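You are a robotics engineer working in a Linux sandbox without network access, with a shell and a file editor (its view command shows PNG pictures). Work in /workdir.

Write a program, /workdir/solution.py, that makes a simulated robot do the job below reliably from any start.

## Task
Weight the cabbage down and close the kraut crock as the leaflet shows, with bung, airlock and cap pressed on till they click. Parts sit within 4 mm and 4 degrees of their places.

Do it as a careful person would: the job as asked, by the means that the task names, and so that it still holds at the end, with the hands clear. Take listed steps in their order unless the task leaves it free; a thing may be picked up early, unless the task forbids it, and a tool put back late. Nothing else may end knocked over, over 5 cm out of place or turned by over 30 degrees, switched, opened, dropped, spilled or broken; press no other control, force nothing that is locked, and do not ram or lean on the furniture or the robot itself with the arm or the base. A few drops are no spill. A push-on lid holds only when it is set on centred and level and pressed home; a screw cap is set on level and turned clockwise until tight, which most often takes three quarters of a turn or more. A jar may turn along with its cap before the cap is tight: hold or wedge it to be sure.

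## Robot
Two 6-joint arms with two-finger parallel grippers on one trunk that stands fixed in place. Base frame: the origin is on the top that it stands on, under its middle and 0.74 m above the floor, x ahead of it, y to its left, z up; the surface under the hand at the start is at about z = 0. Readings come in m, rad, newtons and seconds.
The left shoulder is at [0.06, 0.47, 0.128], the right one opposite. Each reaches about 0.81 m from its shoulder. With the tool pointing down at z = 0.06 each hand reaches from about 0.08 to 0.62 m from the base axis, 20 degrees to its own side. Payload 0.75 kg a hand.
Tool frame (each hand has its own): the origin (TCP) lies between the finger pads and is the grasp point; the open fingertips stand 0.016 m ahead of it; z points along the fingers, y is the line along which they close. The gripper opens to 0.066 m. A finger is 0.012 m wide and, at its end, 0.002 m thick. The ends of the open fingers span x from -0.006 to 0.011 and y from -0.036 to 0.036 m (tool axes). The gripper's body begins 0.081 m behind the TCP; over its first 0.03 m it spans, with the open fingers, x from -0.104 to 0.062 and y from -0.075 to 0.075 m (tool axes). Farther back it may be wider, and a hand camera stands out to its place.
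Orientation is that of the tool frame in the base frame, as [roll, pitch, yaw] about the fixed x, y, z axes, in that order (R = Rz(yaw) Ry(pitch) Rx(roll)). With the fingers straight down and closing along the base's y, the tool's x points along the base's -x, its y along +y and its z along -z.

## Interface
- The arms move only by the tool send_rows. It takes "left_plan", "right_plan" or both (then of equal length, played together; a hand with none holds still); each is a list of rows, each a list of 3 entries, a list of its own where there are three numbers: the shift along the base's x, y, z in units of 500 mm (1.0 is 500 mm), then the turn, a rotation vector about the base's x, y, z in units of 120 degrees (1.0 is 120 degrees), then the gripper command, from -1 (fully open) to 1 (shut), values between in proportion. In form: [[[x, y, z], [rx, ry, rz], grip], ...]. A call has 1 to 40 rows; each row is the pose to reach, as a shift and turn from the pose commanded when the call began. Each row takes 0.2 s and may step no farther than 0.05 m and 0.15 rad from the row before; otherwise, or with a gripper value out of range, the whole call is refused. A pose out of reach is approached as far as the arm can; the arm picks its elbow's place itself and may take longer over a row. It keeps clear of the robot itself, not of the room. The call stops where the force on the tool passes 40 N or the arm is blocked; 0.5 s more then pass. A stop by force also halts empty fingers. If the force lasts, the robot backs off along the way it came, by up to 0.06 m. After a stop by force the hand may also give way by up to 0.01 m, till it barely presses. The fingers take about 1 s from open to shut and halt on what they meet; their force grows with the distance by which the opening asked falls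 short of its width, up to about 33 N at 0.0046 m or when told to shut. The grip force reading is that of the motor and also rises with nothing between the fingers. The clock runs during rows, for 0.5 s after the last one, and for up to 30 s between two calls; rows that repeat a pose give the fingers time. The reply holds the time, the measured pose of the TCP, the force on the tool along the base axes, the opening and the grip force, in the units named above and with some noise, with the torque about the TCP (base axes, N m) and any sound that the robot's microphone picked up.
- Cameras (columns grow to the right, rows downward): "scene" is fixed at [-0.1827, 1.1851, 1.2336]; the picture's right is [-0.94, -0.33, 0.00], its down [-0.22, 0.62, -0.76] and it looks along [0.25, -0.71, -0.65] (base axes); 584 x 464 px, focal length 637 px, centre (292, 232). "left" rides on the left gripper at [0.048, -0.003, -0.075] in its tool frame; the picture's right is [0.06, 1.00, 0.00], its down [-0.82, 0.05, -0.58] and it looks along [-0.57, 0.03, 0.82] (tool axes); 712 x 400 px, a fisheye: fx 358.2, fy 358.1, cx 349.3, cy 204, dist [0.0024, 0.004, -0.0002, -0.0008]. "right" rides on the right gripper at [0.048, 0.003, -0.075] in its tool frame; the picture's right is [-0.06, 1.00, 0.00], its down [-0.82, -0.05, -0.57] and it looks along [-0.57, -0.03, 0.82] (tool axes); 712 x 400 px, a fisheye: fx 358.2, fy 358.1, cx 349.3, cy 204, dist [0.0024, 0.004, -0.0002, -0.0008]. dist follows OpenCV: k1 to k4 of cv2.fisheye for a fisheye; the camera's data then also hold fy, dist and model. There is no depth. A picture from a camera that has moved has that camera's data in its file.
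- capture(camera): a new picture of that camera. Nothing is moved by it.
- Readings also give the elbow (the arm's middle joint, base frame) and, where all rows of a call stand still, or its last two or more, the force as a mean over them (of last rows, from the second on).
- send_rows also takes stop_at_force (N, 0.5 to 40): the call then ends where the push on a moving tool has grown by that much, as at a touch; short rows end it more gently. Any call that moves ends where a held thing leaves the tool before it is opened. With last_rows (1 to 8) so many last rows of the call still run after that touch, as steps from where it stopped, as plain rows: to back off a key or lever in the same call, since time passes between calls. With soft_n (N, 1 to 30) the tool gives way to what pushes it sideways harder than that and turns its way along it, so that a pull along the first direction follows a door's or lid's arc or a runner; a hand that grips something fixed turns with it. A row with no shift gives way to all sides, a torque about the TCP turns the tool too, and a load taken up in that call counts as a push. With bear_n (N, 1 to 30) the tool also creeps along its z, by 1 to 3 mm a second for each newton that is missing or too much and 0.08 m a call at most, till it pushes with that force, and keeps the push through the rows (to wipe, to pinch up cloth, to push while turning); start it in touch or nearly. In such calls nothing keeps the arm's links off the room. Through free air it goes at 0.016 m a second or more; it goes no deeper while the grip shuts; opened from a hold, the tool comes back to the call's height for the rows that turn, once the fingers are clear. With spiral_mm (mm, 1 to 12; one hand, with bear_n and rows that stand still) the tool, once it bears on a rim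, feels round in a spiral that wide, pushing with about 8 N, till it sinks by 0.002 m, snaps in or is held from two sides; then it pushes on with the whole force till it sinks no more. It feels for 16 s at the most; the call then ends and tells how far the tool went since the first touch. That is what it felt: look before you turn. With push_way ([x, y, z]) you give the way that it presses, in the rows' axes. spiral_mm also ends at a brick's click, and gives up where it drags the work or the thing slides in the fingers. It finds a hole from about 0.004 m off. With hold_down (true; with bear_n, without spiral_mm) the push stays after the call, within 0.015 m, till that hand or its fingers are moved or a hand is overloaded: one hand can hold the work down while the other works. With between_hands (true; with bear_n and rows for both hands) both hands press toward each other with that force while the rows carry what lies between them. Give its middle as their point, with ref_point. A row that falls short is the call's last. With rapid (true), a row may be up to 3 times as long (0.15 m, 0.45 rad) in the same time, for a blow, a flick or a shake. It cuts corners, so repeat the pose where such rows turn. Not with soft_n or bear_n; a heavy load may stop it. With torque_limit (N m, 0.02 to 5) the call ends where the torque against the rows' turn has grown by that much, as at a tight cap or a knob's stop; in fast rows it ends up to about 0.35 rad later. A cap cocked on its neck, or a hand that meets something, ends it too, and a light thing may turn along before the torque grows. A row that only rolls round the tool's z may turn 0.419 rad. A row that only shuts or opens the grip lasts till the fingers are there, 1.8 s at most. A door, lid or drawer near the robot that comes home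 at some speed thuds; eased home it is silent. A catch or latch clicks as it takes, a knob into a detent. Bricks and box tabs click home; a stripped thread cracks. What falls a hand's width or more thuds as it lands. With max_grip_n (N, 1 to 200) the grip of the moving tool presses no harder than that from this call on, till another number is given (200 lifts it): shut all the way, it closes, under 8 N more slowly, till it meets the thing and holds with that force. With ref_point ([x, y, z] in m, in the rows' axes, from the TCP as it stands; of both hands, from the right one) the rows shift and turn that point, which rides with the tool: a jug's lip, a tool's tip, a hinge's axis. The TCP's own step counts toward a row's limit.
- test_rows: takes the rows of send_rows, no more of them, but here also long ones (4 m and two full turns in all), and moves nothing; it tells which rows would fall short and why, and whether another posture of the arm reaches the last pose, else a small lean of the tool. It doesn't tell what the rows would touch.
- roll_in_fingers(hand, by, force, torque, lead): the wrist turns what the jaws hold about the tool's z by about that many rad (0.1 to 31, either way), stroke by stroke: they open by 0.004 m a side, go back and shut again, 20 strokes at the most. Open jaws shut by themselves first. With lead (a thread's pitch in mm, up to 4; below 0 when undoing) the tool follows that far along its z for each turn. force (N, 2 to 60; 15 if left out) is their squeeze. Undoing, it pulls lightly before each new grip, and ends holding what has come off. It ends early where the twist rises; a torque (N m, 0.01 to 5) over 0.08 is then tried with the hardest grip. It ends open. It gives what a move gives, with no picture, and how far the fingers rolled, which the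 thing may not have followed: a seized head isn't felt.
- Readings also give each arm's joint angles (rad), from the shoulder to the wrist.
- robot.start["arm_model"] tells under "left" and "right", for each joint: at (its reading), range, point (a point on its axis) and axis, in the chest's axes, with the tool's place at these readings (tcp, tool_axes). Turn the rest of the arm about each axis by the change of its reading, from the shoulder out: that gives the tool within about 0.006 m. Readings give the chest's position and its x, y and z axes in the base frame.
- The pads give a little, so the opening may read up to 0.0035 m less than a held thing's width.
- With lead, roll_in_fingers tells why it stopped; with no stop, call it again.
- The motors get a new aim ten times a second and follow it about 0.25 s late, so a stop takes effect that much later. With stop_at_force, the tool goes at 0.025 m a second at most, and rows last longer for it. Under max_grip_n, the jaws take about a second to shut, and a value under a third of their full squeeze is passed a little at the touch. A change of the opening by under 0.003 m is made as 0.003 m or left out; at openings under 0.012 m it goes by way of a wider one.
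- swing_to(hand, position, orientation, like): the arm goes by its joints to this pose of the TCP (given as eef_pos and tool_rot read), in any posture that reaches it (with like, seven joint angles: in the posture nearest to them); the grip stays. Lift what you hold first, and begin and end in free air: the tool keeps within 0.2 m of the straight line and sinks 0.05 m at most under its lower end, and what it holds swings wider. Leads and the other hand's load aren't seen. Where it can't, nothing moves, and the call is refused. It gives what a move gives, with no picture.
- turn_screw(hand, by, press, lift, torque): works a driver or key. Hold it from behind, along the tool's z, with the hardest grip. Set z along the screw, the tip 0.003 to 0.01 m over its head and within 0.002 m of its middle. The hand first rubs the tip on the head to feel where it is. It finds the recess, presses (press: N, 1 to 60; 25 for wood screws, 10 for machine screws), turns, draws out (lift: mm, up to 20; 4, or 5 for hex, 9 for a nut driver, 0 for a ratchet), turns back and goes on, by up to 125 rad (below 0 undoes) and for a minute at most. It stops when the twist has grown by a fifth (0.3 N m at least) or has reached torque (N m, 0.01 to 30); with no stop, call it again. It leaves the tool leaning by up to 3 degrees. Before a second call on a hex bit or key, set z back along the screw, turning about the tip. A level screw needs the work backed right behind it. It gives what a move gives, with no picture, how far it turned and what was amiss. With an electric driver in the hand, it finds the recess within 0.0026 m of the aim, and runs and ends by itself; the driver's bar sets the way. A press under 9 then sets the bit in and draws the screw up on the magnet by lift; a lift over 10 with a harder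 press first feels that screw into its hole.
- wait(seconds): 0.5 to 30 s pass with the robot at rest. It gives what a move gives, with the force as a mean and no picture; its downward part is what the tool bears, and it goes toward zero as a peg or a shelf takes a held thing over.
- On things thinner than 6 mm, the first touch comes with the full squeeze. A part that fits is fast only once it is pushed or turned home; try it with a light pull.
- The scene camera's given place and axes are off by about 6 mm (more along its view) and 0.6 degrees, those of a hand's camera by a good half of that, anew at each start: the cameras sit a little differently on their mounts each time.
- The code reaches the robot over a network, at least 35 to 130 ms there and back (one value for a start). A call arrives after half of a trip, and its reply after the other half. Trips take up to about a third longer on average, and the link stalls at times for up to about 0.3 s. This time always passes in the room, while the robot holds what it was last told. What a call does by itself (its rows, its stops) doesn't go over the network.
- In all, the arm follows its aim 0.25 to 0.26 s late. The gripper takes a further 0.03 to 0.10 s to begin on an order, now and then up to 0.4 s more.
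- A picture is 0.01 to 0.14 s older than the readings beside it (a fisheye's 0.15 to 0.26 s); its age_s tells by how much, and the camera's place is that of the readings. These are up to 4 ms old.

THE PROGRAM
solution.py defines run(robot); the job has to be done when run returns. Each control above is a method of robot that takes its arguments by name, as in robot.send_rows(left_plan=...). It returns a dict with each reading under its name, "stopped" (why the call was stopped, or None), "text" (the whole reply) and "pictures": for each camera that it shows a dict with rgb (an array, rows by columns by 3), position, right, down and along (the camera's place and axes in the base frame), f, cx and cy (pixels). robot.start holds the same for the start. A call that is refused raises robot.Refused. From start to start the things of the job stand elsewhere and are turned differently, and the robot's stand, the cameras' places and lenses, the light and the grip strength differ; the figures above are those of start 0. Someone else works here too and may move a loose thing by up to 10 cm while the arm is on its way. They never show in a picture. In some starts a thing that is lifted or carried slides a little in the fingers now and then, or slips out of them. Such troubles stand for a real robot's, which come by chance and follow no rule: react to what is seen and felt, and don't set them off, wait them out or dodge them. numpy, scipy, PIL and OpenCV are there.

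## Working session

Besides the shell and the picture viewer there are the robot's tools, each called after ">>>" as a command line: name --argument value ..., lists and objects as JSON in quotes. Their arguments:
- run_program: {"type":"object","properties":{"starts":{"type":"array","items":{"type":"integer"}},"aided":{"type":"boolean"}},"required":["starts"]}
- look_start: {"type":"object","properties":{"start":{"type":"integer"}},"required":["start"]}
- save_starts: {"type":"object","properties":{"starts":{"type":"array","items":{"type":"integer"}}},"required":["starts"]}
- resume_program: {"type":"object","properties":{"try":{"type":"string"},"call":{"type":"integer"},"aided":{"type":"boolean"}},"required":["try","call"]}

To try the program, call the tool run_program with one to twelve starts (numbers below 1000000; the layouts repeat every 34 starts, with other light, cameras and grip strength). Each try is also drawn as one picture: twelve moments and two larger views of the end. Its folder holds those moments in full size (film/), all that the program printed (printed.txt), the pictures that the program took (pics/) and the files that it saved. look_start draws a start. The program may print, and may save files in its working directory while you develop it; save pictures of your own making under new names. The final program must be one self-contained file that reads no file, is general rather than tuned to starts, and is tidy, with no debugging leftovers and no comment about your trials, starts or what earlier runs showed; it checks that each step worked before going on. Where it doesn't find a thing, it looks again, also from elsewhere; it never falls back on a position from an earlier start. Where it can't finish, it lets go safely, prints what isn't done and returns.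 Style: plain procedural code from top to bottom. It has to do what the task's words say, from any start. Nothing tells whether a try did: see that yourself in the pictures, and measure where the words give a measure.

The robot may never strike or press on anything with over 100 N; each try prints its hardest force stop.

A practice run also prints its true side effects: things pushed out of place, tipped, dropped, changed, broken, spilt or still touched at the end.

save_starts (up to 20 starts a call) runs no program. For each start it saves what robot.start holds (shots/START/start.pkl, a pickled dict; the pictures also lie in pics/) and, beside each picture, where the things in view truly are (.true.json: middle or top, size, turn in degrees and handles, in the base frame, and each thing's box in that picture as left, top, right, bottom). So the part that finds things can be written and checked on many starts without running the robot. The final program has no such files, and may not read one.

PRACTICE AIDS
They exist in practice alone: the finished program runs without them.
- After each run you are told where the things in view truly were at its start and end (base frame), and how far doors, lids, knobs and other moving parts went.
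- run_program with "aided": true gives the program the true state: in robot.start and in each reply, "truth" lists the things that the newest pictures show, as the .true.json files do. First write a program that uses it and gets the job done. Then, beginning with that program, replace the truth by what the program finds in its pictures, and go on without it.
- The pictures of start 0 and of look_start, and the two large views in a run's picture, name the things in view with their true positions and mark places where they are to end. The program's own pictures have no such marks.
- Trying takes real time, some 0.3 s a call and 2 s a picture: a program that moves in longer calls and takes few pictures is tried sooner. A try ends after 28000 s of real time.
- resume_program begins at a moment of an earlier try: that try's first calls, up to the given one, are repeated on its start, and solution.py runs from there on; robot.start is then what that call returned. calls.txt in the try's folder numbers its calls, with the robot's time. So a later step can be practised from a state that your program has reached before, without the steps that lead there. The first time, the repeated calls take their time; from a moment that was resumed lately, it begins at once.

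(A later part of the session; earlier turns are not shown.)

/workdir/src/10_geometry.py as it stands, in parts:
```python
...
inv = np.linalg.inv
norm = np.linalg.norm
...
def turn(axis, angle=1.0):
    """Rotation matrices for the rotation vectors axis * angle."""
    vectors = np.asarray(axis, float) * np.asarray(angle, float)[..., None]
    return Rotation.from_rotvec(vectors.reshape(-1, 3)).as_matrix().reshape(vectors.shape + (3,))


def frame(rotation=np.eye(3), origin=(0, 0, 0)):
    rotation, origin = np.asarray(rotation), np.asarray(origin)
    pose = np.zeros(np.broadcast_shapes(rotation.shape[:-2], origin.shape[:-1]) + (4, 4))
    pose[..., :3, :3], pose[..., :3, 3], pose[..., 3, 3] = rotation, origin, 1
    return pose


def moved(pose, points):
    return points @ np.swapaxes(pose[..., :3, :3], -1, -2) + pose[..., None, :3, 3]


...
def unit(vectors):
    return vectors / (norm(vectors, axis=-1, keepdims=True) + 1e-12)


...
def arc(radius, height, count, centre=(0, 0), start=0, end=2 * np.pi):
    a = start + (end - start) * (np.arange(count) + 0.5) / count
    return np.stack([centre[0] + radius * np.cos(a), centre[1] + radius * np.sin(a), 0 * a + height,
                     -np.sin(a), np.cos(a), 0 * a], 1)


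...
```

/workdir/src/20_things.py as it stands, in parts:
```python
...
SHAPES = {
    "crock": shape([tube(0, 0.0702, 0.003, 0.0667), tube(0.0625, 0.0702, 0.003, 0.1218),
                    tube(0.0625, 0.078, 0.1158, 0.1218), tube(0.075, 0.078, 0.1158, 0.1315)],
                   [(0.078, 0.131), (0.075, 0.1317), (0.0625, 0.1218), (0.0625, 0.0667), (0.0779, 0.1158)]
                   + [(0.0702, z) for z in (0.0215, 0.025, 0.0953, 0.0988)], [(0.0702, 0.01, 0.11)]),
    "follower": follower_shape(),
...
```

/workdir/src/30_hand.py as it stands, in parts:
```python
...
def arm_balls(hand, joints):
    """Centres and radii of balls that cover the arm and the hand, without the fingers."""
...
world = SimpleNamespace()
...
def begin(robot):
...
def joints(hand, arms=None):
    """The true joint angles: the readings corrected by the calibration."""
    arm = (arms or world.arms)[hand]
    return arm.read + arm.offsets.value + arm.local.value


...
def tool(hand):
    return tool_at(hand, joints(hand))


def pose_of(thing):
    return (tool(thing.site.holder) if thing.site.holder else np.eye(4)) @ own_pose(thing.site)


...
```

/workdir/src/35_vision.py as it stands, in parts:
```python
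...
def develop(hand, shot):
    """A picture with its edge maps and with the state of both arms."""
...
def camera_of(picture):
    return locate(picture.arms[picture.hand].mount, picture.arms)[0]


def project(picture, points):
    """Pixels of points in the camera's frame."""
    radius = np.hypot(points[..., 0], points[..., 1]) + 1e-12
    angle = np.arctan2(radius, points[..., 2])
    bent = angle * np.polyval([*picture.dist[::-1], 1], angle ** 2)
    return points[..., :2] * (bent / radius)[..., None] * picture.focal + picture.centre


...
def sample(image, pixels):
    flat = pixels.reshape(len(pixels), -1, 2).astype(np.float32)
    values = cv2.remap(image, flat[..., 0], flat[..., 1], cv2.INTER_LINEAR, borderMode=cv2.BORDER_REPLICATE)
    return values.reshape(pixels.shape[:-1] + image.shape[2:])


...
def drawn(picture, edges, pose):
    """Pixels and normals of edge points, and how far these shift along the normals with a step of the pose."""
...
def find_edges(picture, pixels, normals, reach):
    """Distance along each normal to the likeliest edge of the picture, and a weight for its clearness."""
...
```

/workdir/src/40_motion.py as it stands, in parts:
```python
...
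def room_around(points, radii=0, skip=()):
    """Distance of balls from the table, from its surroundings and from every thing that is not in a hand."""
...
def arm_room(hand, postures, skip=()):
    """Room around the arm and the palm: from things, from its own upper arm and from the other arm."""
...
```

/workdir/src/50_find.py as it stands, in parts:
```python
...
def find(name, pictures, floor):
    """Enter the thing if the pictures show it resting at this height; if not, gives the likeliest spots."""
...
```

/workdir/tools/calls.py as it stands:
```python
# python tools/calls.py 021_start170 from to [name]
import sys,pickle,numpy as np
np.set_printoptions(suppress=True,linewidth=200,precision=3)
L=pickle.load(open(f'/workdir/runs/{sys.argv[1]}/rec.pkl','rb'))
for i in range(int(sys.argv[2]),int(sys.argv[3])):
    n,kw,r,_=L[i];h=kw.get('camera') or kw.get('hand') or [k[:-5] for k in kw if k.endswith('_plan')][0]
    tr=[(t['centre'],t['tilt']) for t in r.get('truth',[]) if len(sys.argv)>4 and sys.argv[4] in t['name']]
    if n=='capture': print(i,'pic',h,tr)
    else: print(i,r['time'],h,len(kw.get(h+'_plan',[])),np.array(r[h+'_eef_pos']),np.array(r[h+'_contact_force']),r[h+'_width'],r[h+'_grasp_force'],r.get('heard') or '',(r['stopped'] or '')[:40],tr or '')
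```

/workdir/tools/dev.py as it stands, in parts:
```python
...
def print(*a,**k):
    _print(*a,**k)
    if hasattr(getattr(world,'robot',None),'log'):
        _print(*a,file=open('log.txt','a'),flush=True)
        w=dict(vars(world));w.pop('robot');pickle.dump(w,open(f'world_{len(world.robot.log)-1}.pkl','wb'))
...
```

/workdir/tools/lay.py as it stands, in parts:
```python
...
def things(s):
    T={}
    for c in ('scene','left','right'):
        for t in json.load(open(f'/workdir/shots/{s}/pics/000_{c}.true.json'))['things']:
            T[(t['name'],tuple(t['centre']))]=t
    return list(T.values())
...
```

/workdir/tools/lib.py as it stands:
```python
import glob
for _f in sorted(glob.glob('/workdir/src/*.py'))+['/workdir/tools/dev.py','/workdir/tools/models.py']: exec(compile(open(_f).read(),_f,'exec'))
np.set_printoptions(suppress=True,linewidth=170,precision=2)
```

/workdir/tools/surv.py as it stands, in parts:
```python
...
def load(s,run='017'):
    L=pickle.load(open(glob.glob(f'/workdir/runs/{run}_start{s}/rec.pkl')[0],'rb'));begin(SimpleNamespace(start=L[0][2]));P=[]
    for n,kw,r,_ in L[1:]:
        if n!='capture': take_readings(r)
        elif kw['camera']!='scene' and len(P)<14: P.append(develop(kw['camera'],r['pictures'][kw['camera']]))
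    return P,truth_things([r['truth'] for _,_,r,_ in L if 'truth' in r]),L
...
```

>>> run_program --starts '[187,188,190,191,192,193,194,195]' --aided true

```text
start 187: the program ran to its end; ended at 835 s after 262 calls; force stops 0; side effects: none; picture: runs/022_start187/film.png
truly, at the start (base frame, m): kraut crock middle [0.255, -0.02, 0.066], turned -81.0 degrees; wooden follower middle [0.182, 0.196, 0.022], turned 52.0 degrees; half weight middle [0.297, 0.384, 0.017], turned -175.0 degrees; half weight middle [0.53, 0.351, 0.017], turned -59.0 degrees; rubber gasket middle [0.405, 0.187, 0.018], turned -86.0 degrees; crock lid middle [0.13, -0.212, 0.019], turned 176.0 degrees; red float middle [0.408, -0.416, 0.017], turned 26.0 degrees; rubber bung middle [0.393, -0.31, 0.014], turned 108.0 degrees; airlock middle [0.435, -0.009, 0.018], turned 130.0 degrees; airlock cap middle [0.205, -0.351, 0.007], turned -122.0 degrees; ring rest middle [0.405, 0.187, 0.008], turned -86.0 degrees; pickling salt box middle [0.3, -0.55, 0.055], turned -98.0 degrees; kraut tamper middle [0.48, -0.52, 0.127], turned -90.0 degrees; drying block middle [0.423, -0.122, 0.015], turned -74.0 degrees; leaflet middle [0.607, -0.125, 0.133], turned -90.0 degrees; cabbage middle [0.3, 0.565, 0.068], turned -70.0 degrees
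truly, at the end (base frame, m): kraut crock middle [0.255, -0.02, 0.066], turned -81.0 degrees; wooden follower middle [0.177, 0.191, 0.022], turned 51.0 degrees; half weight middle [0.284, 0.392, 0.017], turned -173.0 degrees; half weight middle [0.522, 0.362, 0.017], turned -57.0 degrees; rubber gasket middle [0.405, 0.188, 0.018], turned -87.0 degrees; crock lid middle [0.127, -0.217, 0.019], turned 177.0 degrees; red float middle [0.408, -0.411, 0.017], turned 26.0 degrees; rubber bung middle [0.393, -0.31, 0.014], turned 108.0 degrees; airlock middle [0.47, -0.043, 0.018], turned 61.0 degrees; airlock cap middle [0.203, -0.356, 0.007], turned -122.0 degrees; drying block middle [0.423, -0.122, 0.015], turned -74.0 degrees; pickling salt box middle [0.3, -0.55, 0.055], turned -98.0 degrees; kraut tamper middle [0.48, -0.52, 0.127], turned -90.0 degrees; cabbage middle [0.3, 0.565, 0.068], turned -70.0 degrees; leaflet middle [0.607, -0.125, 0.133], turned -90.0 degrees; cabbage middle [0.5, 0.545, 0.068], turned 50.0 degrees
END the airlock is not in the fingers

start 188: the program ran to its end; ended at 1467 s after 427 calls; force stops 0; side effects: none; picture: runs/022_start188/film.png
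truly, at the start (base frame, m): kraut crock middle [0.222, -0.098, 0.066], turned 0.0 degrees; wooden follower middle [0.176, 0.063, 0.022], turned 3.0 degrees; half weight middle [0.357, 0.263, 0.017], turned 18.0 degrees; half weight middle [0.096, 0.213, 0.017], turned 19.0 degrees; rubber gasket middle [0.41, 0.03, 0.018], turned -88.0 degrees; crock lid middle [0.183, -0.332, 0.019], turned -179.0 degrees; red float middle [0.37, -0.441, 0.017], turned -175.0 degrees; rubber bung middle [0.405, -0.182, 0.014], turned 176.0 degrees; airlock middle [0.32, -0.514, 0.018], turned -114.0 degrees; airlock cap middle [0.459, -0.431, 0.007], turned 104.0 degrees; cabbage middle [0.3, 0.465, 0.068], turned -70.0 degrees; pickling salt box middle [0.3, -0.65, 0.055], turned -98.0 degrees; cabbage middle [0.5, 0.445, 0.068], turned 50.0 degrees; kraut tamper middle [0.48, -0.62, 0.127], turned -90.0 degrees; drying block middle [0.405, -0.265, 0.015], turned -90.0 degrees
truly, at the end (base frame, m): kraut crock middle [0.222, -0.098, 0.066], turned 0.0 degrees; wooden follower middle [0.175, 0.053, 0.022], turned 3.0 degrees; half weight middle [0.349, 0.291, 0.017], turned 26.0 degrees; half weight middle [0.097, 0.2, 0.017], turned 21.0 degrees; rubber gasket middle [0.41, 0.018, 0.018], turned -88.0 degrees; crock lid middle [0.254, -0.347, 0.019], turned -179.0 degrees; red float middle [0.441, -0.481, 0.011], turned -166.0 degrees; rubber bung middle [0.385, -0.141, 0.014], turned -164.0 degrees; airlock middle [0.19, -0.522, 0.017], turned -164.0 degrees; airlock cap middle [0.446, -0.429, 0.007], turned 102.0 degrees; drying block middle [0.405, -0.265, 0.015], turned -90.0 degrees; pickling salt box middle [0.3, -0.65, 0.055], turned -98.0 degrees; kraut tamper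 middle [0.48, -0.62, 0.127], turned -90.0 degrees; cabbage middle [0.3, 0.465, 0.068], turned -70.0 degrees; leaflet middle [0.621, -0.195, 0.133], turned -91.0 degrees; cabbage middle [0.5, 0.445, 0.068], turned 50.0 degrees

start 190: the program ran to its end; ended at 1518 s after 453 calls; force stops 0; side effects: none; picture: runs/022_start190/film.png
truly, at the start (base frame, m): kraut crock middle [0.28, -0.1, 0.066], turned -90.0 degrees; wooden follower middle [0.178, 0.052, 0.022], turned -90.0 degrees; half weight middle [0.209, 0.247, 0.017], turned 153.0 degrees; half weight middle [0.474, 0.24, 0.017], turned -142.0 degrees; rubber gasket middle [0.403, 0.065, 0.018], turned -91.0 degrees; crock lid middle [0.183, -0.305, 0.019], turned 2.0 degrees; red float middle [0.292, -0.343, 0.017], turned -88.0 degrees; rubber bung middle [0.42, -0.18, 0.014], turned 53.0 degrees; airlock middle [0.466, -0.349, 0.018], turned -137.0 degrees; airlock cap middle [0.3, -0.271, 0.007], turned 107.0 degrees; kraut tamper middle [0.48, -0.62, 0.127], turned -90.0 degrees; ring rest middle [0.403, 0.065, 0.008], turned -91.0 degrees; pickling salt box middle [0.3, -0.65, 0.055], turned -98.0 degrees; drying block middle [0.405, -0.265, 0.015], turned -90.0 degrees; leaflet middle [0.615, -0.225, 0.133], turned -89.0 degrees
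truly, at the end (base frame, m): kraut crock middle [0.28, -0.1, 0.066], turned -90.0 degrees; wooden follower middle [0.18, 0.053, 0.022], turned -90.0 degrees; half weight middle [0.225, 0.241, 0.017], turned 150.0 degrees; half weight middle [0.46, 0.233, 0.017], turned -130.0 degrees; rubber gasket middle [0.385, 0.053, 0.018], turned -95.0 degrees; crock lid middle [0.18, -0.306, 0.019], turned 2.0 degrees; red float middle [0.306, -0.331, 0.017], turned -85.0 degrees; rubber bung middle [0.334, -0.172, 0.014], turned 100.0 degrees; airlock middle [0.496, -0.333, 0.018], turned -17.0 degrees; airlock cap middle [0.274, -0.283, 0.007], turned 110.0 degrees; drying block middle [0.403, -0.265, 0.015], turned -91.0 degrees; pickling salt box middle [0.3, -0.65, 0.055], turned -98.0 degrees; kraut tamper middle [0.48, -0.62, 0.127], turned -90.0 degrees; cabbage middle [0.3, 0.465, 0.068], turned -70.0 degrees; leaflet middle [0.616, -0.225, 0.133], turned -89.0 degrees; cabbage middle [0.5, 0.445, 0.068], turned 50.0 degrees

start 191: the program ran to its end; ended at 1539 s after 464 calls; force stops 0; side effects: none; picture: runs/022_start191/film.png
truly, at the start (base frame, m): kraut crock middle [0.227, -0.059, 0.066], turned 168.0 degrees; wooden follower middle [0.217, 0.188, 0.022], turned 145.0 degrees; half weight middle [0.304, 0.353, 0.017], turned -158.0 degrees; half weight middle [0.511, 0.33, 0.017], turned -83.0 degrees; rubber gasket middle [0.428, 0.114, 0.018], turned -93.0 degrees; crock lid middle [0.207, -0.277, 0.019], turned -139.0 degrees; red float middle [0.341, -0.206, 0.017], turned -87.0 degrees; rubber bung middle [0.372, -0.251, 0.014], turned -97.0 degrees; airlock middle [0.395, -0.032, 0.018], turned -155.0 degrees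; airlock cap middle [0.368, -0.34, 0.007], turned -171.0 degrees; drying block middle [0.405, -0.165, 0.015], turned -90.0 degrees; ring rest middle [0.428, 0.114, 0.008], turned -93.0 degrees; leaflet middle [0.647, -0.011, 0.133], turned -87.0 degrees; kraut tamper middle [0.48, -0.52, 0.127], turned -90.0 degrees; pickling salt box middle [0.3, -0.55, 0.055], turned -98.0 degrees
truly, at the end (base frame, m): kraut crock middle [0.227, -0.059, 0.066], turned 168.0 degrees; wooden follower middle [0.21, 0.177, 0.022], turned 145.0 degrees; half weight middle [0.298, 0.367, 0.017], turned -156.0 degrees; half weight middle [0.506, 0.329, 0.017], turned -82.0 degrees; rubber gasket middle [0.416, 0.127, 0.018], turned -95.0 degrees; crock lid middle [0.197, -0.281, 0.019], turned -139.0 degrees; red float middle [0.313, -0.229, 0.017], turned -69.0 degrees; rubber bung middle [0.287, -0.309, 0.014], turned -66.0 degrees; airlock middle [0.488, 0.036, 0.017], turned 112.0 degrees; airlock cap middle [0.3, -0.359, 0.007], turned -165.0 degrees; pickling salt box middle [0.3, -0.55, 0.055], turned -98.0 degrees; drying block middle [0.405, -0.165, 0.015], turned -90.0 degrees; cabbage middle [0.3, 0.565, 0.068], turned -70.0 degrees; cabbage middle [0.5, 0.545, 0.068], turned 50.0 degrees

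start 192: the program ran to its end; ended at 1586 s after 482 calls; force stops 0; side effects: none; picture: runs/022_start192/film.png
truly, at the start (base frame, m): kraut crock middle [0.27, -0.056, 0.066], turned -85.0 degrees; wooden follower middle [0.145, 0.171, 0.022], turned 157.0 degrees; half weight middle [0.209, 0.364, 0.017], turned 179.0 degrees; half weight middle [0.374, 0.319, 0.017], turned 176.0 degrees; rubber gasket middle [0.387, 0.159, 0.018], turned -99.0 degrees; crock lid middle [0.139, -0.286, 0.019], turned -103.0 degrees; red float middle [0.115, -0.133, 0.017], turned 165.0 degrees; rubber bung middle [0.413, -0.08, 0.014], turned -75.0 degrees; airlock middle [0.468, -0.406, 0.018], turned -171.0 degrees; airlock cap middle [0.357, -0.346, 0.007], turned -130.0 degrees; kraut tamper middle [0.48, -0.57, 0.127], turned -90.0 degrees; pickling salt box middle [0.3, -0.6, 0.055], turned -98.0 degrees; ring rest middle [0.387, 0.159, 0.008], turned -99.0 degrees; drying block middle [0.405, -0.215, 0.015], turned -90.0 degrees; leaflet middle [0.64, -0.027, 0.133], turned -85.0 degrees; cabbage middle [0.3, 0.515, 0.068], turned -70.0 degrees
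truly, at the end (base frame, m): kraut crock middle [0.27, -0.056, 0.066], turned -85.0 degrees; wooden follower middle [0.144, 0.176, 0.022], turned 158.0 degrees; half weight middle [0.209, 0.365, 0.017], turned -177.0 degrees; half weight middle [0.358, 0.304, 0.017], turned 172.0 degrees; rubber gasket middle [0.382, 0.178, 0.018], turned -96.0 degrees; crock lid middle [0.139, -0.296, 0.019], turned -103.0 degrees; red float middle [0.165, -0.089, 0.011], turned -143.0 degrees; rubber bung middle [0.357, -0.077, 0.014], turned 101.0 degrees; airlock middle [0.591, -0.397, 0.018], turned -82.0 degrees; airlock cap middle [0.298, -0.325, 0.007], turned -154.0 degrees; drying block middle [0.405, -0.216, 0.015], turned -89.0 degrees; leaflet middle [0.64, -0.027, 0.133], turned -85.0 degrees; cabbage middle [0.3, 0.515, 0.068], turned -70.0 degrees; kraut tamper middle [0.48, -0.57, 0.127], turned -90.0 degrees; cabbage middle [0.5, 0.495, 0.068], turned 50.0 degrees; ring rest middle [0.386, 0.159, 0.008], turned -99.0 degrees

start 193: the program ran to its end; ended at 1529 s after 451 calls; force stops 0; side effects: none; picture: runs/022_start193/film.png
truly, at the start (base frame, m): kraut crock middle [0.272, -0.004, 0.066], turned -90.0 degrees; wooden follower middle [0.222, 0.159, 0.022], turned -81.0 degrees; half weight middle [0.176, 0.298, 0.017], turned -29.0 degrees; half weight middle [0.508, 0.333, 0.017], turned 179.0 degrees; rubber gasket middle [0.428, 0.2, 0.018], turned -103.0 degrees; crock lid middle [0.258, -0.188, 0.019], turned 77.0 degrees; red float middle [0.416, -0.037, 0.017], turned 0.0 degrees; rubber bung middle [0.378, -0.394, 0.014], turned -69.0 degrees; airlock middle [0.22, -0.349, 0.018], turned 121.0 degrees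; airlock cap middle [0.465, -0.318, 0.007], turned -38.0 degrees; ring rest middle [0.428, 0.2, 0.008], turned -103.0 degrees; pickling salt box middle [0.3, -0.55, 0.055], turned -98.0 degrees; kraut tamper middle [0.48, -0.52, 0.127], turned -90.0 degrees; leaflet middle [0.65, 0.007, 0.133], turned -93.0 degrees; drying block middle [0.405, -0.165, 0.015], turned -90.0 degrees; cabbage middle [0.3, 0.565, 0.068], turned -70.0 degrees
truly, at the end (base frame, m): kraut crock middle [0.272, -0.004, 0.066], turned -90.0 degrees; wooden follower middle [0.221, 0.16, 0.022], turned -82.0 degrees; half weight middle [0.173, 0.296, 0.017], turned -27.0 degrees; half weight middle [0.54, 0.356, 0.017], turned -176.0 degrees; rubber gasket middle [0.431, 0.214, 0.018], turned -98.0 degrees; crock lid middle [0.254, -0.196, 0.019], turned 77.0 degrees; red float middle [0.413, -0.022, 0.017], turned 78.0 degrees; rubber bung middle [0.403, -0.453, 0.014], turned 153.0 degrees; airlock middle [0.181, -0.395, 0.018], turned 23.0 degrees; airlock cap middle [0.438, -0.33, 0.007], turned -74.0 degrees; drying block middle [0.405, -0.165, 0.015], turned -90.0 degrees; leaflet middle [0.65, 0.007, 0.133], turned -93.0 degrees; ring rest middle [0.428, 0.201, 0.008], turned -103.0 degrees; cabbage middle [0.3, 0.565, 0.068], turned -70.0 degrees; cabbage middle [0.5, 0.545, 0.068], turned 50.0 degrees

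start 194: the program ran to its end; ended at 1518 s after 480 calls; force stops 0; side effects: none; picture: runs/022_start194/film.png
truly, at the start (base frame, m): kraut crock middle [0.198, -0.035, 0.066], turned -94.0 degrees; wooden follower middle [0.15, 0.154, 0.022], turned 161.0 degrees; half weight middle [0.252, 0.364, 0.017], turned -27.0 degrees; half weight middle [0.425, 0.376, 0.017], turned 175.0 degrees; rubber gasket middle [0.409, 0.11, 0.018], turned -69.0 degrees; crock lid middle [0.191, -0.284, 0.019], turned 127.0 degrees; red float middle [0.486, -0.286, 0.017], turned -157.0 degrees; rubber bung middle [0.373, -0.252, 0.014], turned -98.0 degrees; airlock middle [0.48, -0.228, 0.018], turned -94.0 degrees; airlock cap middle [0.359, -0.358, 0.007], turned 34.0 degrees; ring rest middle [0.409, 0.11, 0.008], turned -69.0 degrees; drying block middle [0.405, -0.165, 0.015], turned -90.0 degrees; leaflet middle [0.627, -0.011, 0.133], turned -91.0 degrees; kraut tamper middle [0.48, -0.52, 0.127], turned -90.0 degrees; pickling salt box middle [0.3, -0.55, 0.055], turned -98.0 degrees
truly, at the end (base frame, m): kraut crock middle [0.198, -0.035, 0.066], turned -94.0 degrees; wooden follower middle [0.176, 0.167, 0.022], turned 159.0 degrees; half weight middle [0.257, 0.355, 0.017], turned -27.0 degrees; half weight middle [0.416, 0.39, 0.017], turned 178.0 degrees; rubber gasket middle [0.368, 0.101, 0.017], turned -62.0 degrees; crock lid middle [0.169, -0.29, 0.019], turned 126.0 degrees; red float middle [0.537, -0.383, 0.011], turned 109.0 degrees; rubber bung middle [0.348, -0.307, 0.014], turned 50.0 degrees; airlock middle [0.512, -0.178, 0.018], turned -1.0 degrees; airlock cap middle [0.312, -0.351, 0.007], turned 27.0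 degrees; drying block middle [0.405, -0.165, 0.015], turned -90.0 degrees; leaflet middle [0.627, -0.011, 0.133], turned -91.0 degrees; ring rest middle [0.408, 0.111, 0.008], turned -69.0 degrees; cabbage middle [0.3, 0.565, 0.068], turned -70.0 degrees; kraut tamper middle [0.48, -0.52, 0.127], turned -90.0 degrees; cabbage middle [0.5, 0.545, 0.068], turned 50.0 degrees

start 195: the program ran to its end; ended at 1527 s after 459 calls; force stops 0; side effects: none; picture: runs/022_start195/film.png
truly, at the start (base frame, m): kraut crock middle [0.243, 0.002, 0.066], turned -81.0 degrees; wooden follower middle [0.102, 0.206, 0.022], turned -45.0 degrees; half weight middle [0.263, 0.411, 0.017], turned 7.0 degrees; half weight middle [0.546, 0.302, 0.017], turned 8.0 degrees; rubber gasket middle [0.431, 0.115, 0.018], turned -99.0 degrees; crock lid middle [0.121, -0.265, 0.019], turned 100.0 degrees; red float middle [0.493, -0.141, 0.017], turned -19.0 degrees; rubber bung middle [0.357, -0.284, 0.014], turned -171.0 degrees; airlock middle [0.424, -0.377, 0.018], turned -174.0 degrees; airlock cap middle [0.452, -0.309, 0.007], turned -81.0 degrees; drying block middle [0.405, -0.165, 0.015], turned -90.0 degrees; ring rest middle [0.431, 0.115, 0.008], turned -99.0 degrees; leaflet middle [0.637, 0.007, 0.133], turned -93.0 degrees; cabbage middle [0.3, 0.565, 0.068], turned -70.0 degrees; kraut tamper middle [0.48, -0.52, 0.127], turned -90.0 degrees
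truly, at the end (base frame, m): kraut crock middle [0.243, 0.002, 0.066], turned -81.0 degrees; wooden follower middle [0.106, 0.208, 0.022], turned -45.0 degrees; half weight middle [0.221, 0.334, 0.017], turned 6.0 degrees; half weight middle [0.54, 0.3, 0.017], turned 11.0 degrees; rubber gasket middle [0.417, 0.125, 0.018], turned -91.0 degrees; crock lid middle [0.124, -0.264, 0.019], turned 101.0 degrees; red float middle [0.461, -0.163, 0.011], turned 85.0 degrees; rubber bung middle [0.316, -0.272, 0.014], turned -21.0 degrees; airlock middle [0.452, -0.359, 0.017], turned 97.0 degrees; airlock cap middle [0.416, -0.348, 0.021], turned -160.0 degrees; drying block middle [0.405, -0.165, 0.015], turned -90.0 degrees; leaflet middle [0.637, 0.007, 0.133], turned -93.0 degrees; cabbage middle [0.3, 0.565, 0.068], turned -70.0 degrees; kraut tamper middle [0.48, -0.52, 0.127], turned -90.0 degrees; ring rest middle [0.43, 0.115, 0.008], turned -99.0 degrees; cabbage middle [0.5, 0.545, 0.068], turned 50.0 degrees
```

```bash
cd /workdir
cat > /tmp/r.py <<'E'
import glob,re
for d in sorted(glob.glob('/workdir/runs/022_*')):
    o=[];h=''
    for l in open(d+'/log.txt'):
        x=re.sub(r'^\[\d+ \d+s\] ','',l.strip()).replace('np.float64','').replace('array','')
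        if x.startswith('DROP'): h=x.split()[-2]
        if x.startswith('RESULT'):
            m=re.match(r'RESULT (.*?) \(\[(.*?)\], (\d+), .*\| (.*)',x)
            if not m: o.append(x[:40]);continue
            c=[float(v) for v in m.group(2).split(',')];g=[float(v) for v in re.findall(r'-?\d+\.?\d*',m.group(4))]
            err=g and ((g[0]-c[0]*1e3)**2+(g[1]-c[1]*1e3)**2)**.5
            o.append(f"{m.group(1)[:3]}:t{m.group(3)}"+(f"/{g[3]:.0f}" if g and abs(g[3]-int(m.group(3)))>3 else '')+(' MISS' if not g else f' e{err:.0f}' if err>45 or (err>6 and m.group(1)[:3] not in('wei','air') and m.group(3)=='0') else ''))
        if x.startswith(('TROUBLE','NOPLAN','END')): o.append('<'+x[:70]+'>')
    print(d[-3:],', '.join(o))
E
python /tmp/r.py
```

```text
187 gas:t0, wei:t0, fol:t0, lid:t0, wei:t0, cap:t0, flo:t0, <TROUBLE airlock the right arm can't go straight there>, <END the airlock is not in the fingers>
188 gas:t0, wei:t0, fol:t0, <TROUBLE lid not there>, lid:t0 e8, wei:t0, cap:t0 e8, flo:t90, air:t90 e47, bun:t180, gas:t0, cap:t0 e8, flo:t89, air:t90, cap:t0 e8, <TROUBLE float not there>, flo:t89, <NOPLAN bung [ 0.4 -0.1  0. ] 179.8843>
190 gas:t0, wei:t0, fol:t0, lid:t0, wei:t0, cap:t0, flo:t0, air:t90 e45, bun:t180, gas:t0, cap:t0, flo:t0, air:t90, cap:t0, flo:t0, <NOPLAN bung [ 0.3 -0.2  0. ] 179.701>
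191 gas:t0, wei:t0, fol:t0, lid:t0, wei:t0, cap:t0, flo:t0, <TROUBLE airlock not there>, air:t90, bun:t0, gas:t0, cap:t0, flo:t0, air:t90, cap:t0, flo:t0, bun:t70
192 gas:t0, wei:t0, fol:t0, lid:t0, wei:t0, cap:t0 e6, flo:t0, air:t90, bun:t70, gas:t0, cap:t0 e6, flo:t90, air:t90, cap:t0, flo:t90, bun:t180
193 gas:t0, wei:t0, fol:t0, lid:t0, wei:t0, cap:t0, flo:t89, air:t90, bun:t180, gas:t0, cap:t0, flo:t0, <TROUBLE airlock the right arm was stopped: out of reach>, air:t90, cap:t180/0, flo:t0, <NOPLAN bung [ 0.4 -0.5  0. ] 179.9523>
194 gas:t0, wei:t0, fol:t0, lid:t0, wei:t0, cap:t0, flo:t0, air:t90 e61, bun:t70, gas:t12/3, cap:t0, flo:t90, air:t90, cap:t0, flo:t90, bun:t180
195 gas:t0, <TROUBLE weight 1 not there>, wei:t0, fol:t0, lid:t0, wei:t0, cap:t0, flo:t0, air:t90 e59, bun:t70, gas:t0, cap:t0, flo:t89, air:t90, cap:t114 MISS, flo:t90, bun:t180
```

```bash
cd /workdir; export OMP_NUM_THREADS=1 OPENBLAS_NUM_THREADS=1; grep -B3 "TROUBLE airlock" runs/022_start{187,193}/log.txt | cut -c1-200; cat > tools/dropdata.py <<'E'
import glob
def drop_cases(filt=lambda name,tr:True):
    for d in sorted(glob.glob('/workdir/runs/022_*')):
        L=None
        for f in sorted(glob.glob(d+'/drop_*.pkl'),key=lambda f:int(f.split('_')[-1][:-4])):
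            w,name,hint,ps,idx,tr=pickle.load(open(f,'rb'))
            if not tr or not filt(name,tr): continue
            L=L or pickle.load(open(d+'/rec.pkl','rb'));vars(world).update(w);world.robot=None
            for t in world.things.values(): t.shape=SHAPES[t.kind]
            keep=world.arms;world.arms={};pics=[]
            for (h,arms),i in zip(ps,idx): p=develop(h,L[i][2]['pictures'][h]);p.arms=arms;pics.append(p)
            world.arms=keep
            yield d[-3:]+':'+f.split('_')[-1][:-4],name,hint,pics,tr
E
cat > /tmp/t.py <<'E'
exec(open('/workdir/tools/lib.py').read());exec(open('/workdir/tools/dropdata.py').read())
rows=[]
for tag,name,hint,pics,tr in drop_cases(lambda n,tr:(n=='cap' and tr['tilt']>20) or (n=='float' and tr['tilt']>20)):
    if name=='float' and sum(r[0]=='float' for r in rows)>=3: continue
    row=[]
    for p in pics:
        u=project(p,moved(inv(camera_of(p)),np.array([tr['centre']])))[0];row.append(cv2.resize(cv2.getRectSubPix(p.rgb,(100,80),tuple(map(float,u))),None,fx=2,fy=2,interpolation=cv2.INTER_CUBIC))
    rows.append((name,np.hstack(row+[row[0]*0]*(4-len(row)))));print(tag,name,tr['tilt'],tr['yaw'])
cv2.imwrite('/tmp/a.png',np.vstack([r[1] for r in rows])[...,::-1])
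E
python /tmp/t.py
```

```text
runs/022_start187/log.txt-[244 692s]   find float 0 [(np.float64(2.98), [0.74, 0.75, 0.82, 0.76], [404.0, -413.0])]
runs/022_start187/log.txt-[244 692s] RESULT float ([0.408, -0.411, 0.017], 0, [0.0, 0.033]) | (array([ 404., -413.,    0.]), 0)
runs/022_start187/log.txt-[256 708s] gripped airlock 0.0332 32.6 [-0.3 -0.  -1.3 -4.3  3.5  1.6]
runs/022_start187/log.txt:[258 712s] TROUBLE airlock the right arm can't go straight there
--
runs/022_start193/log.txt-[364 967s] DROP float 0.072 0.0
runs/022_start193/log.txt-[380 1013s]   find float 0 [(np.float64(2.77), [0.75, 0.5, 0.79, 0.74], [410.0, -18.0])]
runs/022_start193/log.txt-[380 1014s] RESULT float ([0.412, -0.019, 0.017], 0, [0.0, 0.033]) | (array([410., -18.,  -0.]), 1)
runs/022_start193/log.txt:[384 1023s] TROUBLE airlock the right arm was stopped: out of reach
188:224 float 90 -122.0
188:353 float 89 0.0
188:418 float 89 -166.0
193:411 cap 180 -74.0
195:395 cap 114 -160.0
```

View /tmp/a.png

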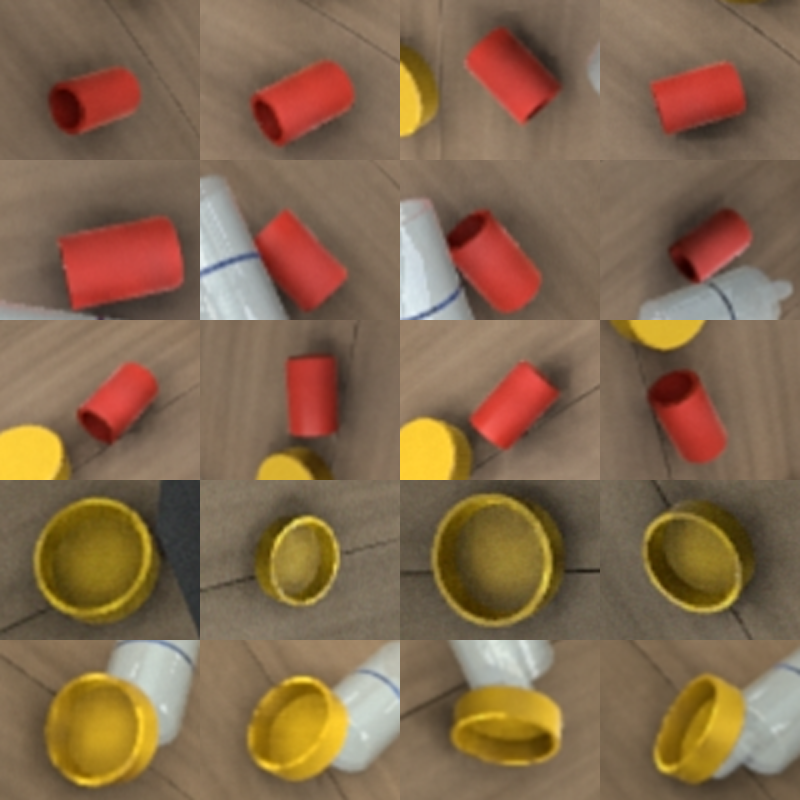

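```bash
cd /workdir; export OMP_NUM_THREADS=1 OPENBLAS_NUM_THREADS=1; tail -5 runs/022_start187/log.txt | cut -c1-220; python tools/calls.py 022_start187 255 263 airlock | cut -c1-170; python tools/calls.py 022_start193 381 385 airlock | cut -c1-170; python - <<'E'
import pickle
L=pickle.load(open('/workdir/runs/022_start193/rec.pkl','rb'))
for i in range(381,385):
    t=L[i][2]['text']
    if 'out of reach' in t: print(i,[l for l in t.split('\n') if 'reach' in l or 'right_joint' in l],len(L[i][1]['right_plan']))
E
grep "find gasket" runs/022_start194/log.txt | cut -c1-150
```

```text
[256 708s] gripped airlock 0.0332 32.6 [-0.3 -0.  -1.3 -4.3  3.5  1.6]
[258 712s] TROUBLE airlock the right arm can't go straight there
[260 717s]     gauge ['right'] [20. 15. 11. 11. 11. 11. 11. 11. 11. 11. 11. 11. 11. 11. 11. 11. 11. 11. 11. 11.] [0. 0. 0. 0. 0. 0.] []
[260 717s]    TRUTH airlock [0.47, -0.043, 0.018] [-0.007, 0.042] tilt 90 yaw 61.0 | est [398.1  27.9  82.9] tilt 89.3
END the airlock is not in the fingers
255 816.5 right 2 [ 0.441 -0.014  0.02 ] [-12.7 -12.8   0. ] 0.0451 0.0   [([0.435, -0.009, 0.018], 90), ([0.203, -0.356, 0.007], 0)]
256 818.3 right 4 [ 0.442 -0.014  0.02 ] [-7.9 -8.   0.9] 0.0332 32.6   [([0.435, -0.01, 0.018], 90), ([0.203, -0.356, 0.007], 0)]
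257 820.0 right 5 [ 0.442 -0.014  0.05 ] [ -9.1 -10.2  -2.6] 0.0332 33.2   [([0.435, -0.01, 0.047], 90), ([0.203, -0.356, 0.007], 0)]
258 821.1 right 3 [ 0.432 -0.005  0.075] [-15.9 -16.7  -3.2] 0.0332 33.3   [([0.425, -0.002, 0.072], 90), ([0.203, -0.356, 0.007], 0)]
259 822.3 right 3 [ 0.431 -0.005  0.087] [-14.2 -14.5  -1.7] 0.0442 0.1   [([0.47, -0.043, 0.018], 90), ([0.203, -0.356, 0.007], 0)]
260 pic right [([0.47, -0.043, 0.018], 90), ([0.203, -0.356, 0.007], 0)]
261 832.8 right 29 [ 0.317 -0.304  0.047] [ 9.6  4.7 -2. ] 0.0442 0.0   [([0.47, -0.043, 0.018], 90), ([0.203, -0.356, 0.007], 0)]
262 834.8 right 4 [ 0.317 -0.304  0.048] [ 2.8  0.9 -5. ] 0.0 25.3   [([0.47, -0.043, 0.018], 90), ([0.203, -0.356, 0.007], 0)]
381 1298.9 right 23 [ 0.178 -0.364  0.069] [ 4.7  7.3 -0.3] 0.066 0.0   [([0.181, -0.395, 0.018], 90), ([0.48, -0.303, 0.007], 0)]
382 pic right [([0.181, -0.395, 0.018], 90), ([0.48, -0.303, 0.007], 0)]
383 1300.3 right 5 [ 0.178 -0.368  0.062] [0.7 0.8 4.2] 0.0451 0.2   [([0.181, -0.395, 0.018], 90), ([0.48, -0.303, 0.007], 0)]
384 1301.2 right 0 [ 0.179 -0.369  0.061] [ 0.3 -0.7 -1.2] 0.0451 0.1   [([0.181, -0.395, 0.018], 90), ([0.48, -0.303, 0.007], 0)]
383 ['right_joint angles: [1.014, -0.108, 0.0, 2.424, -0.241, 1.363, 2.264]', "right hand out of reach, approached as far as the arm can: row 2 (row 2: the arm would meet the robot's body; short by 0.004 m and 0.0 rad)"] 5
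[37 71s]   find gasket 0.016 [(np.float64(3.71), [0.7, 0.72, 0.73, 0.75, 0.73], [412.0, 110.0])]
[93 387s]   find gasket 0.016 [(np.float64(3.62), [0.78, 0.77, 0.79, 0.81], [412.0, 103.0])]
[325 861s]   find gasket 0.016 [(np.float64(1.35), [0.2, 0.2, 0.53, 0.2], [371.0, 100.0])]
```

```bash
cd /workdir; export OMP_NUM_THREADS=1 OPENBLAS_NUM_THREADS=1; cat tools/sc.py | head -30; cat > /tmp/t.py <<'E'
exec(open('/workdir/tools/lib.py').read())
L=pickle.load(open('/workdir/runs/022_start193/rec.pkl','rb'))
class R: start=L[383][2]
begin(R());q=joints('right');print(q);c,r=arm_balls('right',q);print((room_around(c,r)*1e3).round(),arm_room('right',q[None]))
print(tool('right'))
E
python /tmp/t.py
```

```text
exec(open('/workdir/tools/lib.py').read())
import sys
import re
begin(SimpleNamespace(start=pickle.load(open('shots/18/start.pkl','rb'))))
out=pickle.load(open('runs/010_start18/sc.pkl','rb'));h='right';rows=[]
def rooms(Q):
    c,r=arm_balls(h,Q);T=tool_at(h,Q);tips=moved(T,np.vstack([finger_corners(OPEN,1),finger_corners(OPEN,-1)]));n=len(PALM)
    P=np.concatenate([c[:,:n],tips],1);R=np.r_[r[:n],np.zeros(tips.shape[1])];o=[]
    for name in("right arm's base","trunk"):
        t=world.things[name];o.append(np.min([(distance_to(s,moved(inv(pose_of(t)),P))-R).min(1) for s in t.shape.solids],0))
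    _,ax,pt=chain(base(h),Q)
    def seg(a,b,P,R):
        d=(b-a)[:,None];t=np.clip(((P-a[:,None])*d).sum(2)/(d*d).sum(2),0,1);return (norm(P-a[:,None]-t[...,None]*d,axis=2)-R).min(1)
    o.append(seg(pt[:,1],pt[:,2],P,R));o.append(seg(pt[:,2],pt[:,3],c[:,10:12],r[10:12]));o.append(seg(pt[:,2],pt[:,3],c[:,:9],r[:9]))
    return np.array(o).T
F=[];B=[]
for Q,t in out:
    k=int(re.search(r'row (\d+)',t).group(1))-1 if 'body' in t else 30
    R=np.c_[rooms(Q)*1e3,Q];F.append(R[:k])
    if k<30: B.append(R[k])
F=np.vstack(F);B=np.array(B);print('free min',np.sort(F[:,:5],0)[[0,5,20]].round())
th=np.array(eval(sys.argv[1])) if len(sys.argv)>1 else np.array([0,0,0,0,0])
m=(B[:,:5]>th).all(1);print('unexplained',m.sum(),'of',len(B),'free lost',(F[:,:5]<th).any(1).mean())
for b in B[m][:45]: print(b[:5].round(),b[5:],tool_at(h,b[5:])[:3,3])
[ 1.01 -0.11  2.42 -0.24  1.36  2.26]
[ 33.  48.  64.  80.  97. 100.  95.  90. 102. 172. 171. 165. 135. 158. 188. -16.  35. 191. 195. 199. 203. 218. 250. 282. 267. 235. 203.] [0.03]
[[-0.44  0.9  -0.06  0.18]
 [ 0.77  0.34 -0.54 -0.37]
 [-0.47 -0.28 -0.84  0.06]
 [ 0.    0.    0.    1.  ]]
```

```bash
cd /workdir; export OMP_NUM_THREADS=1 OPENBLAS_NUM_THREADS=1; python tools/sc.py "[6,6,46,0,0]" | head -14;  python tools/sc.py "[30,6,46,0,0]" | head -9; python tools/sc.py "[35,15,46,0,0]" | head -6
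```

```text
free min [[-39. -34.  13.  11.  35.]
 [-29. -28.  29.  26.  39.]
 [-21. -20.  43.  38.  42.]]
unexplained 16 of 102 free lost 0.02596002322302397
[ 11. 362.  52. 100.  76.] [ 0.32 -0.85  2.5  -0.45  2.    0.04] [ 0.1  -0.54  0.19]
[ 23. 490. 125. 100.  88.] [-0.74  0.05  2.34 -0.05  1.47 -1.51] [ 0.16 -0.58  0.06]
[ 28. 301.  57.  99.  61.] [ 1.24 -0.9   2.5  -0.45  1.96 -1.17] [ 0.14 -0.48  0.19]
[ 12. 442.  52. 100.  76.] [-0.93 -0.97  2.63 -0.73  2.01  0.28] [-0.04 -0.53  0.19]
[ 25. 269.  54. 100.  72.] [ 1.51 -0.85  2.5  -0.51  2.05 -0.24] [ 0.15 -0.46  0.2 ]
[  9. 387.  93. 100.  85.] [-0.66 -0.02  2.51  0.47  1.7  -0.92] [ 0.18 -0.45  0.1 ]
[ 14. 312.  50. 100.  71.] [ 0.47 -0.7   2.49 -0.34  1.89 -1.01] [ 0.13 -0.51  0.17]
[ 14. 227. 113.  97.  88.] [ 0.7   0.09  2.41 -0.29  1.44  1.88] [ 0.2  -0.43  0.05]
[407.  15. 250.  91.  88.] [ 1.72  0.91  0.7  -0.31  1.25  2.5 ] [0.02 0.16 0.07]
[  9. 386.  50. 100.  76.] [-0.05 -0.91  2.52 -0.4   1.88 -0.86] [ 0.09 -0.55  0.17]
free min [[-39. -34.  13.  11.  35.]
 [-29. -28.  29.  26.  39.]
 [-21. -20.  43.  38.  42.]]
unexplained 1 of 102 free lost 0.04976362279173924
[407.  15. 250.  91.  88.] [ 1.72  0.91  0.7  -0.31  1.25  2.5 ] [0.02 0.16 0.07]
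free min [[-39. -34.  13.  11.  35.]
 [-29. -28.  29.  26.  39.]
 [-21. -20.  43.  38.  42.]]
unexplained 1 of 102 free lost 0.05963340797876752
[407.  15. 250.  91.  88.] [ 1.72  0.91  0.7  -0.31  1.25  2.5 ] [0.02 0.16 0.07]
```

```bash
cd /workdir; export OMP_NUM_THREADS=1 OPENBLAS_NUM_THREADS=1; grep -h "gauge" runs/021_*/log.txt | sed 's/np.float64//g' | awk -F'[' '{print $NF}' | sort | uniq -c | sort -rn | head -30 | tr '\n' ';' | tr -s ' '; cat > /tmp/t.py <<'E'
exec(open('/workdir/tools/lib.py').read());exec(open('/workdir/tools/dropdata.py').read())
# measure the mouth radii
import collections
acc=collections.defaultdict(list)
for tag,name,hint,pics,tr in drop_cases(lambda n,tr:(n=='cap' and tr['tilt']>170) or (n=='float' and tr['tilt']>20)):
    if find(name,pics,0): print('miss');continue
    t=world.things[name];P=pose_of(t);H=.012 if name=='cap' else .0328;rs=np.arange(.75,.97,.015)*(.0209 if name=='cap' else .0109);best=None
    for Q in (P,P@frame(turn(X,np.pi),H*Z)):
        sc=np.zeros(len(rs));n=0
        for p in pics:
            C=inv(camera_of(p))@Q;eye=inv(C)[:3,3]
            if eye[2]/norm(eye)>-.3: continue
            n+=1
            for k,r in enumerate(rs):
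                u,nr,_=drawn(p,arc(r,0,40),C);g,c=find_edges(p,u,nr,1.5);sc[k]+=np.mean(c*np.exp(-(g/.6)**2))
        if n and (best is None or sc.max()/n>best.max()): best=sc/n
    if best is not None: print(tag,name,round(rs[best.argmax()],4),round(best.max(),2))
E
python /tmp/t.py
```

```text
 16 ]; 14 'follower']; 11 'weight 2']; 11 'weight 1']; 11 'lid']; 11 'lid', 'crock', 'bung']; 11 'follower', 'crock', 'weight 1']; 11 'float']; 11 'crock', 'lid']; 11 'crock', 'gasket']; 11 'crock', 'follower']; 11 'cap']; 11 'bung', 'crock', 'airlock']; 11 'airlock']; 11 'airlock', 'crock', 'float']; 11 'airlock', 'crock', 'cap']; 7 'gasket']; 7 'follower', 'crock', 'weight 2']; 4 'crock', 'weight 2']; 4 'bung']; 3 'crock'];188:224 float 0.0105 0.5
188:353 float 0.0098 0.51
188:418 float 0.0105 0.57
192:368 float 0.0105 0.47
192:447 float 0.0105 0.7
193:235 float 0.01 0.7
193:411 cap 0.0185 0.71
194:362 float 0.0103 0.66
194:441 float 0.0098 0.49
195:343 float 0.0096 0.7
195:420 float 0.0095 0.22
```

```bash
cd /workdir; export OMP_NUM_THREADS=1 OPENBLAS_NUM_THREADS=1; cat > /tmp/t.py <<'E'
exec(open('/workdir/tools/lib.py').read());exec(open('/workdir/tools/dropdata.py').read())
rs=np.arange(.006,.0125,.0005);print(rs*1e3)
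for tag,name,hint,pics,tr in drop_cases(lambda n,tr:(n=='float' and tr['tilt']>20)):
    if find(name,pics,0): print('miss');continue
    t=world.things[name];P=pose_of(t);H=.0328;o=[]
    for Q in (P,P@frame(turn(X,np.pi),H*Z)):
        best=None
        for p in pics:
            C=inv(camera_of(p))@Q;eye=inv(C)[:3,3];f=-eye[2]/norm(eye)
            if f>.2 and (best is None or f>best[0]):
                side=sample(p.rgb,project(p,moved(C,np.array([[0,0,z] for z in(.012,.016,.02)])+unit(eye*(1,1,0))*.0109))).mean(0)[0]
                best=(f,[int(100*np.median(sample(p.rgb,project(p,moved(C,arc(r,0,40)[:,:3])))[:,0])/side) for r in rs])
        o.append(best and (round(best[0],2),best[1]))
    print(tag,str(o).replace('np.float64','').replace(',',''))
E
python /tmp/t.py
```

```text
[ 6.   6.5  7.   7.5  8.   8.5  9.   9.5 10.  10.5 11.  11.5 12. ]
188:224 [((0.62) [38 39 41 44 48 53 57 59 58 58 58 56 55]) None]
188:353 [((0.37) [39 39 40 41 43 49 53 58 60 61 64 65 64]) None]
188:418 [((0.59) [40 40 40 41 43 45 47 49 50 51 51 51 54]) None]
192:368 [((0.35) [51 52 52 53 55 60 65 70 71 71 72 70 69]) None]
192:447 [((0.46) [51 53 52 53 53 53 57 58 59 61 62 63 65]) None]
193:235 [((0.22) [48 50 52 54 59 63 66 67 67 66 64 64 63]) ((0.48) [44 43 42 42 42 42 42 42 44 48 50 49 48])]
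194:362 [((0.45) [25 26 28 30 35 39 43 48 51 53 55 57 57]) ((0.43) [50 50 50 51 51 51 52 52 54 54 54 55 55])]
194:441 [None ((0.57) [57 57 57 57 56 57 57 58 57 58 58 57 56])]
195:343 [None ((0.53) [40 40 39 39 39 39 42 45 46 46 44 41 39])]
195:420 [None ((0.52) [109 109 109 109 109 109 109 109 109 109 109 109 109])]
```

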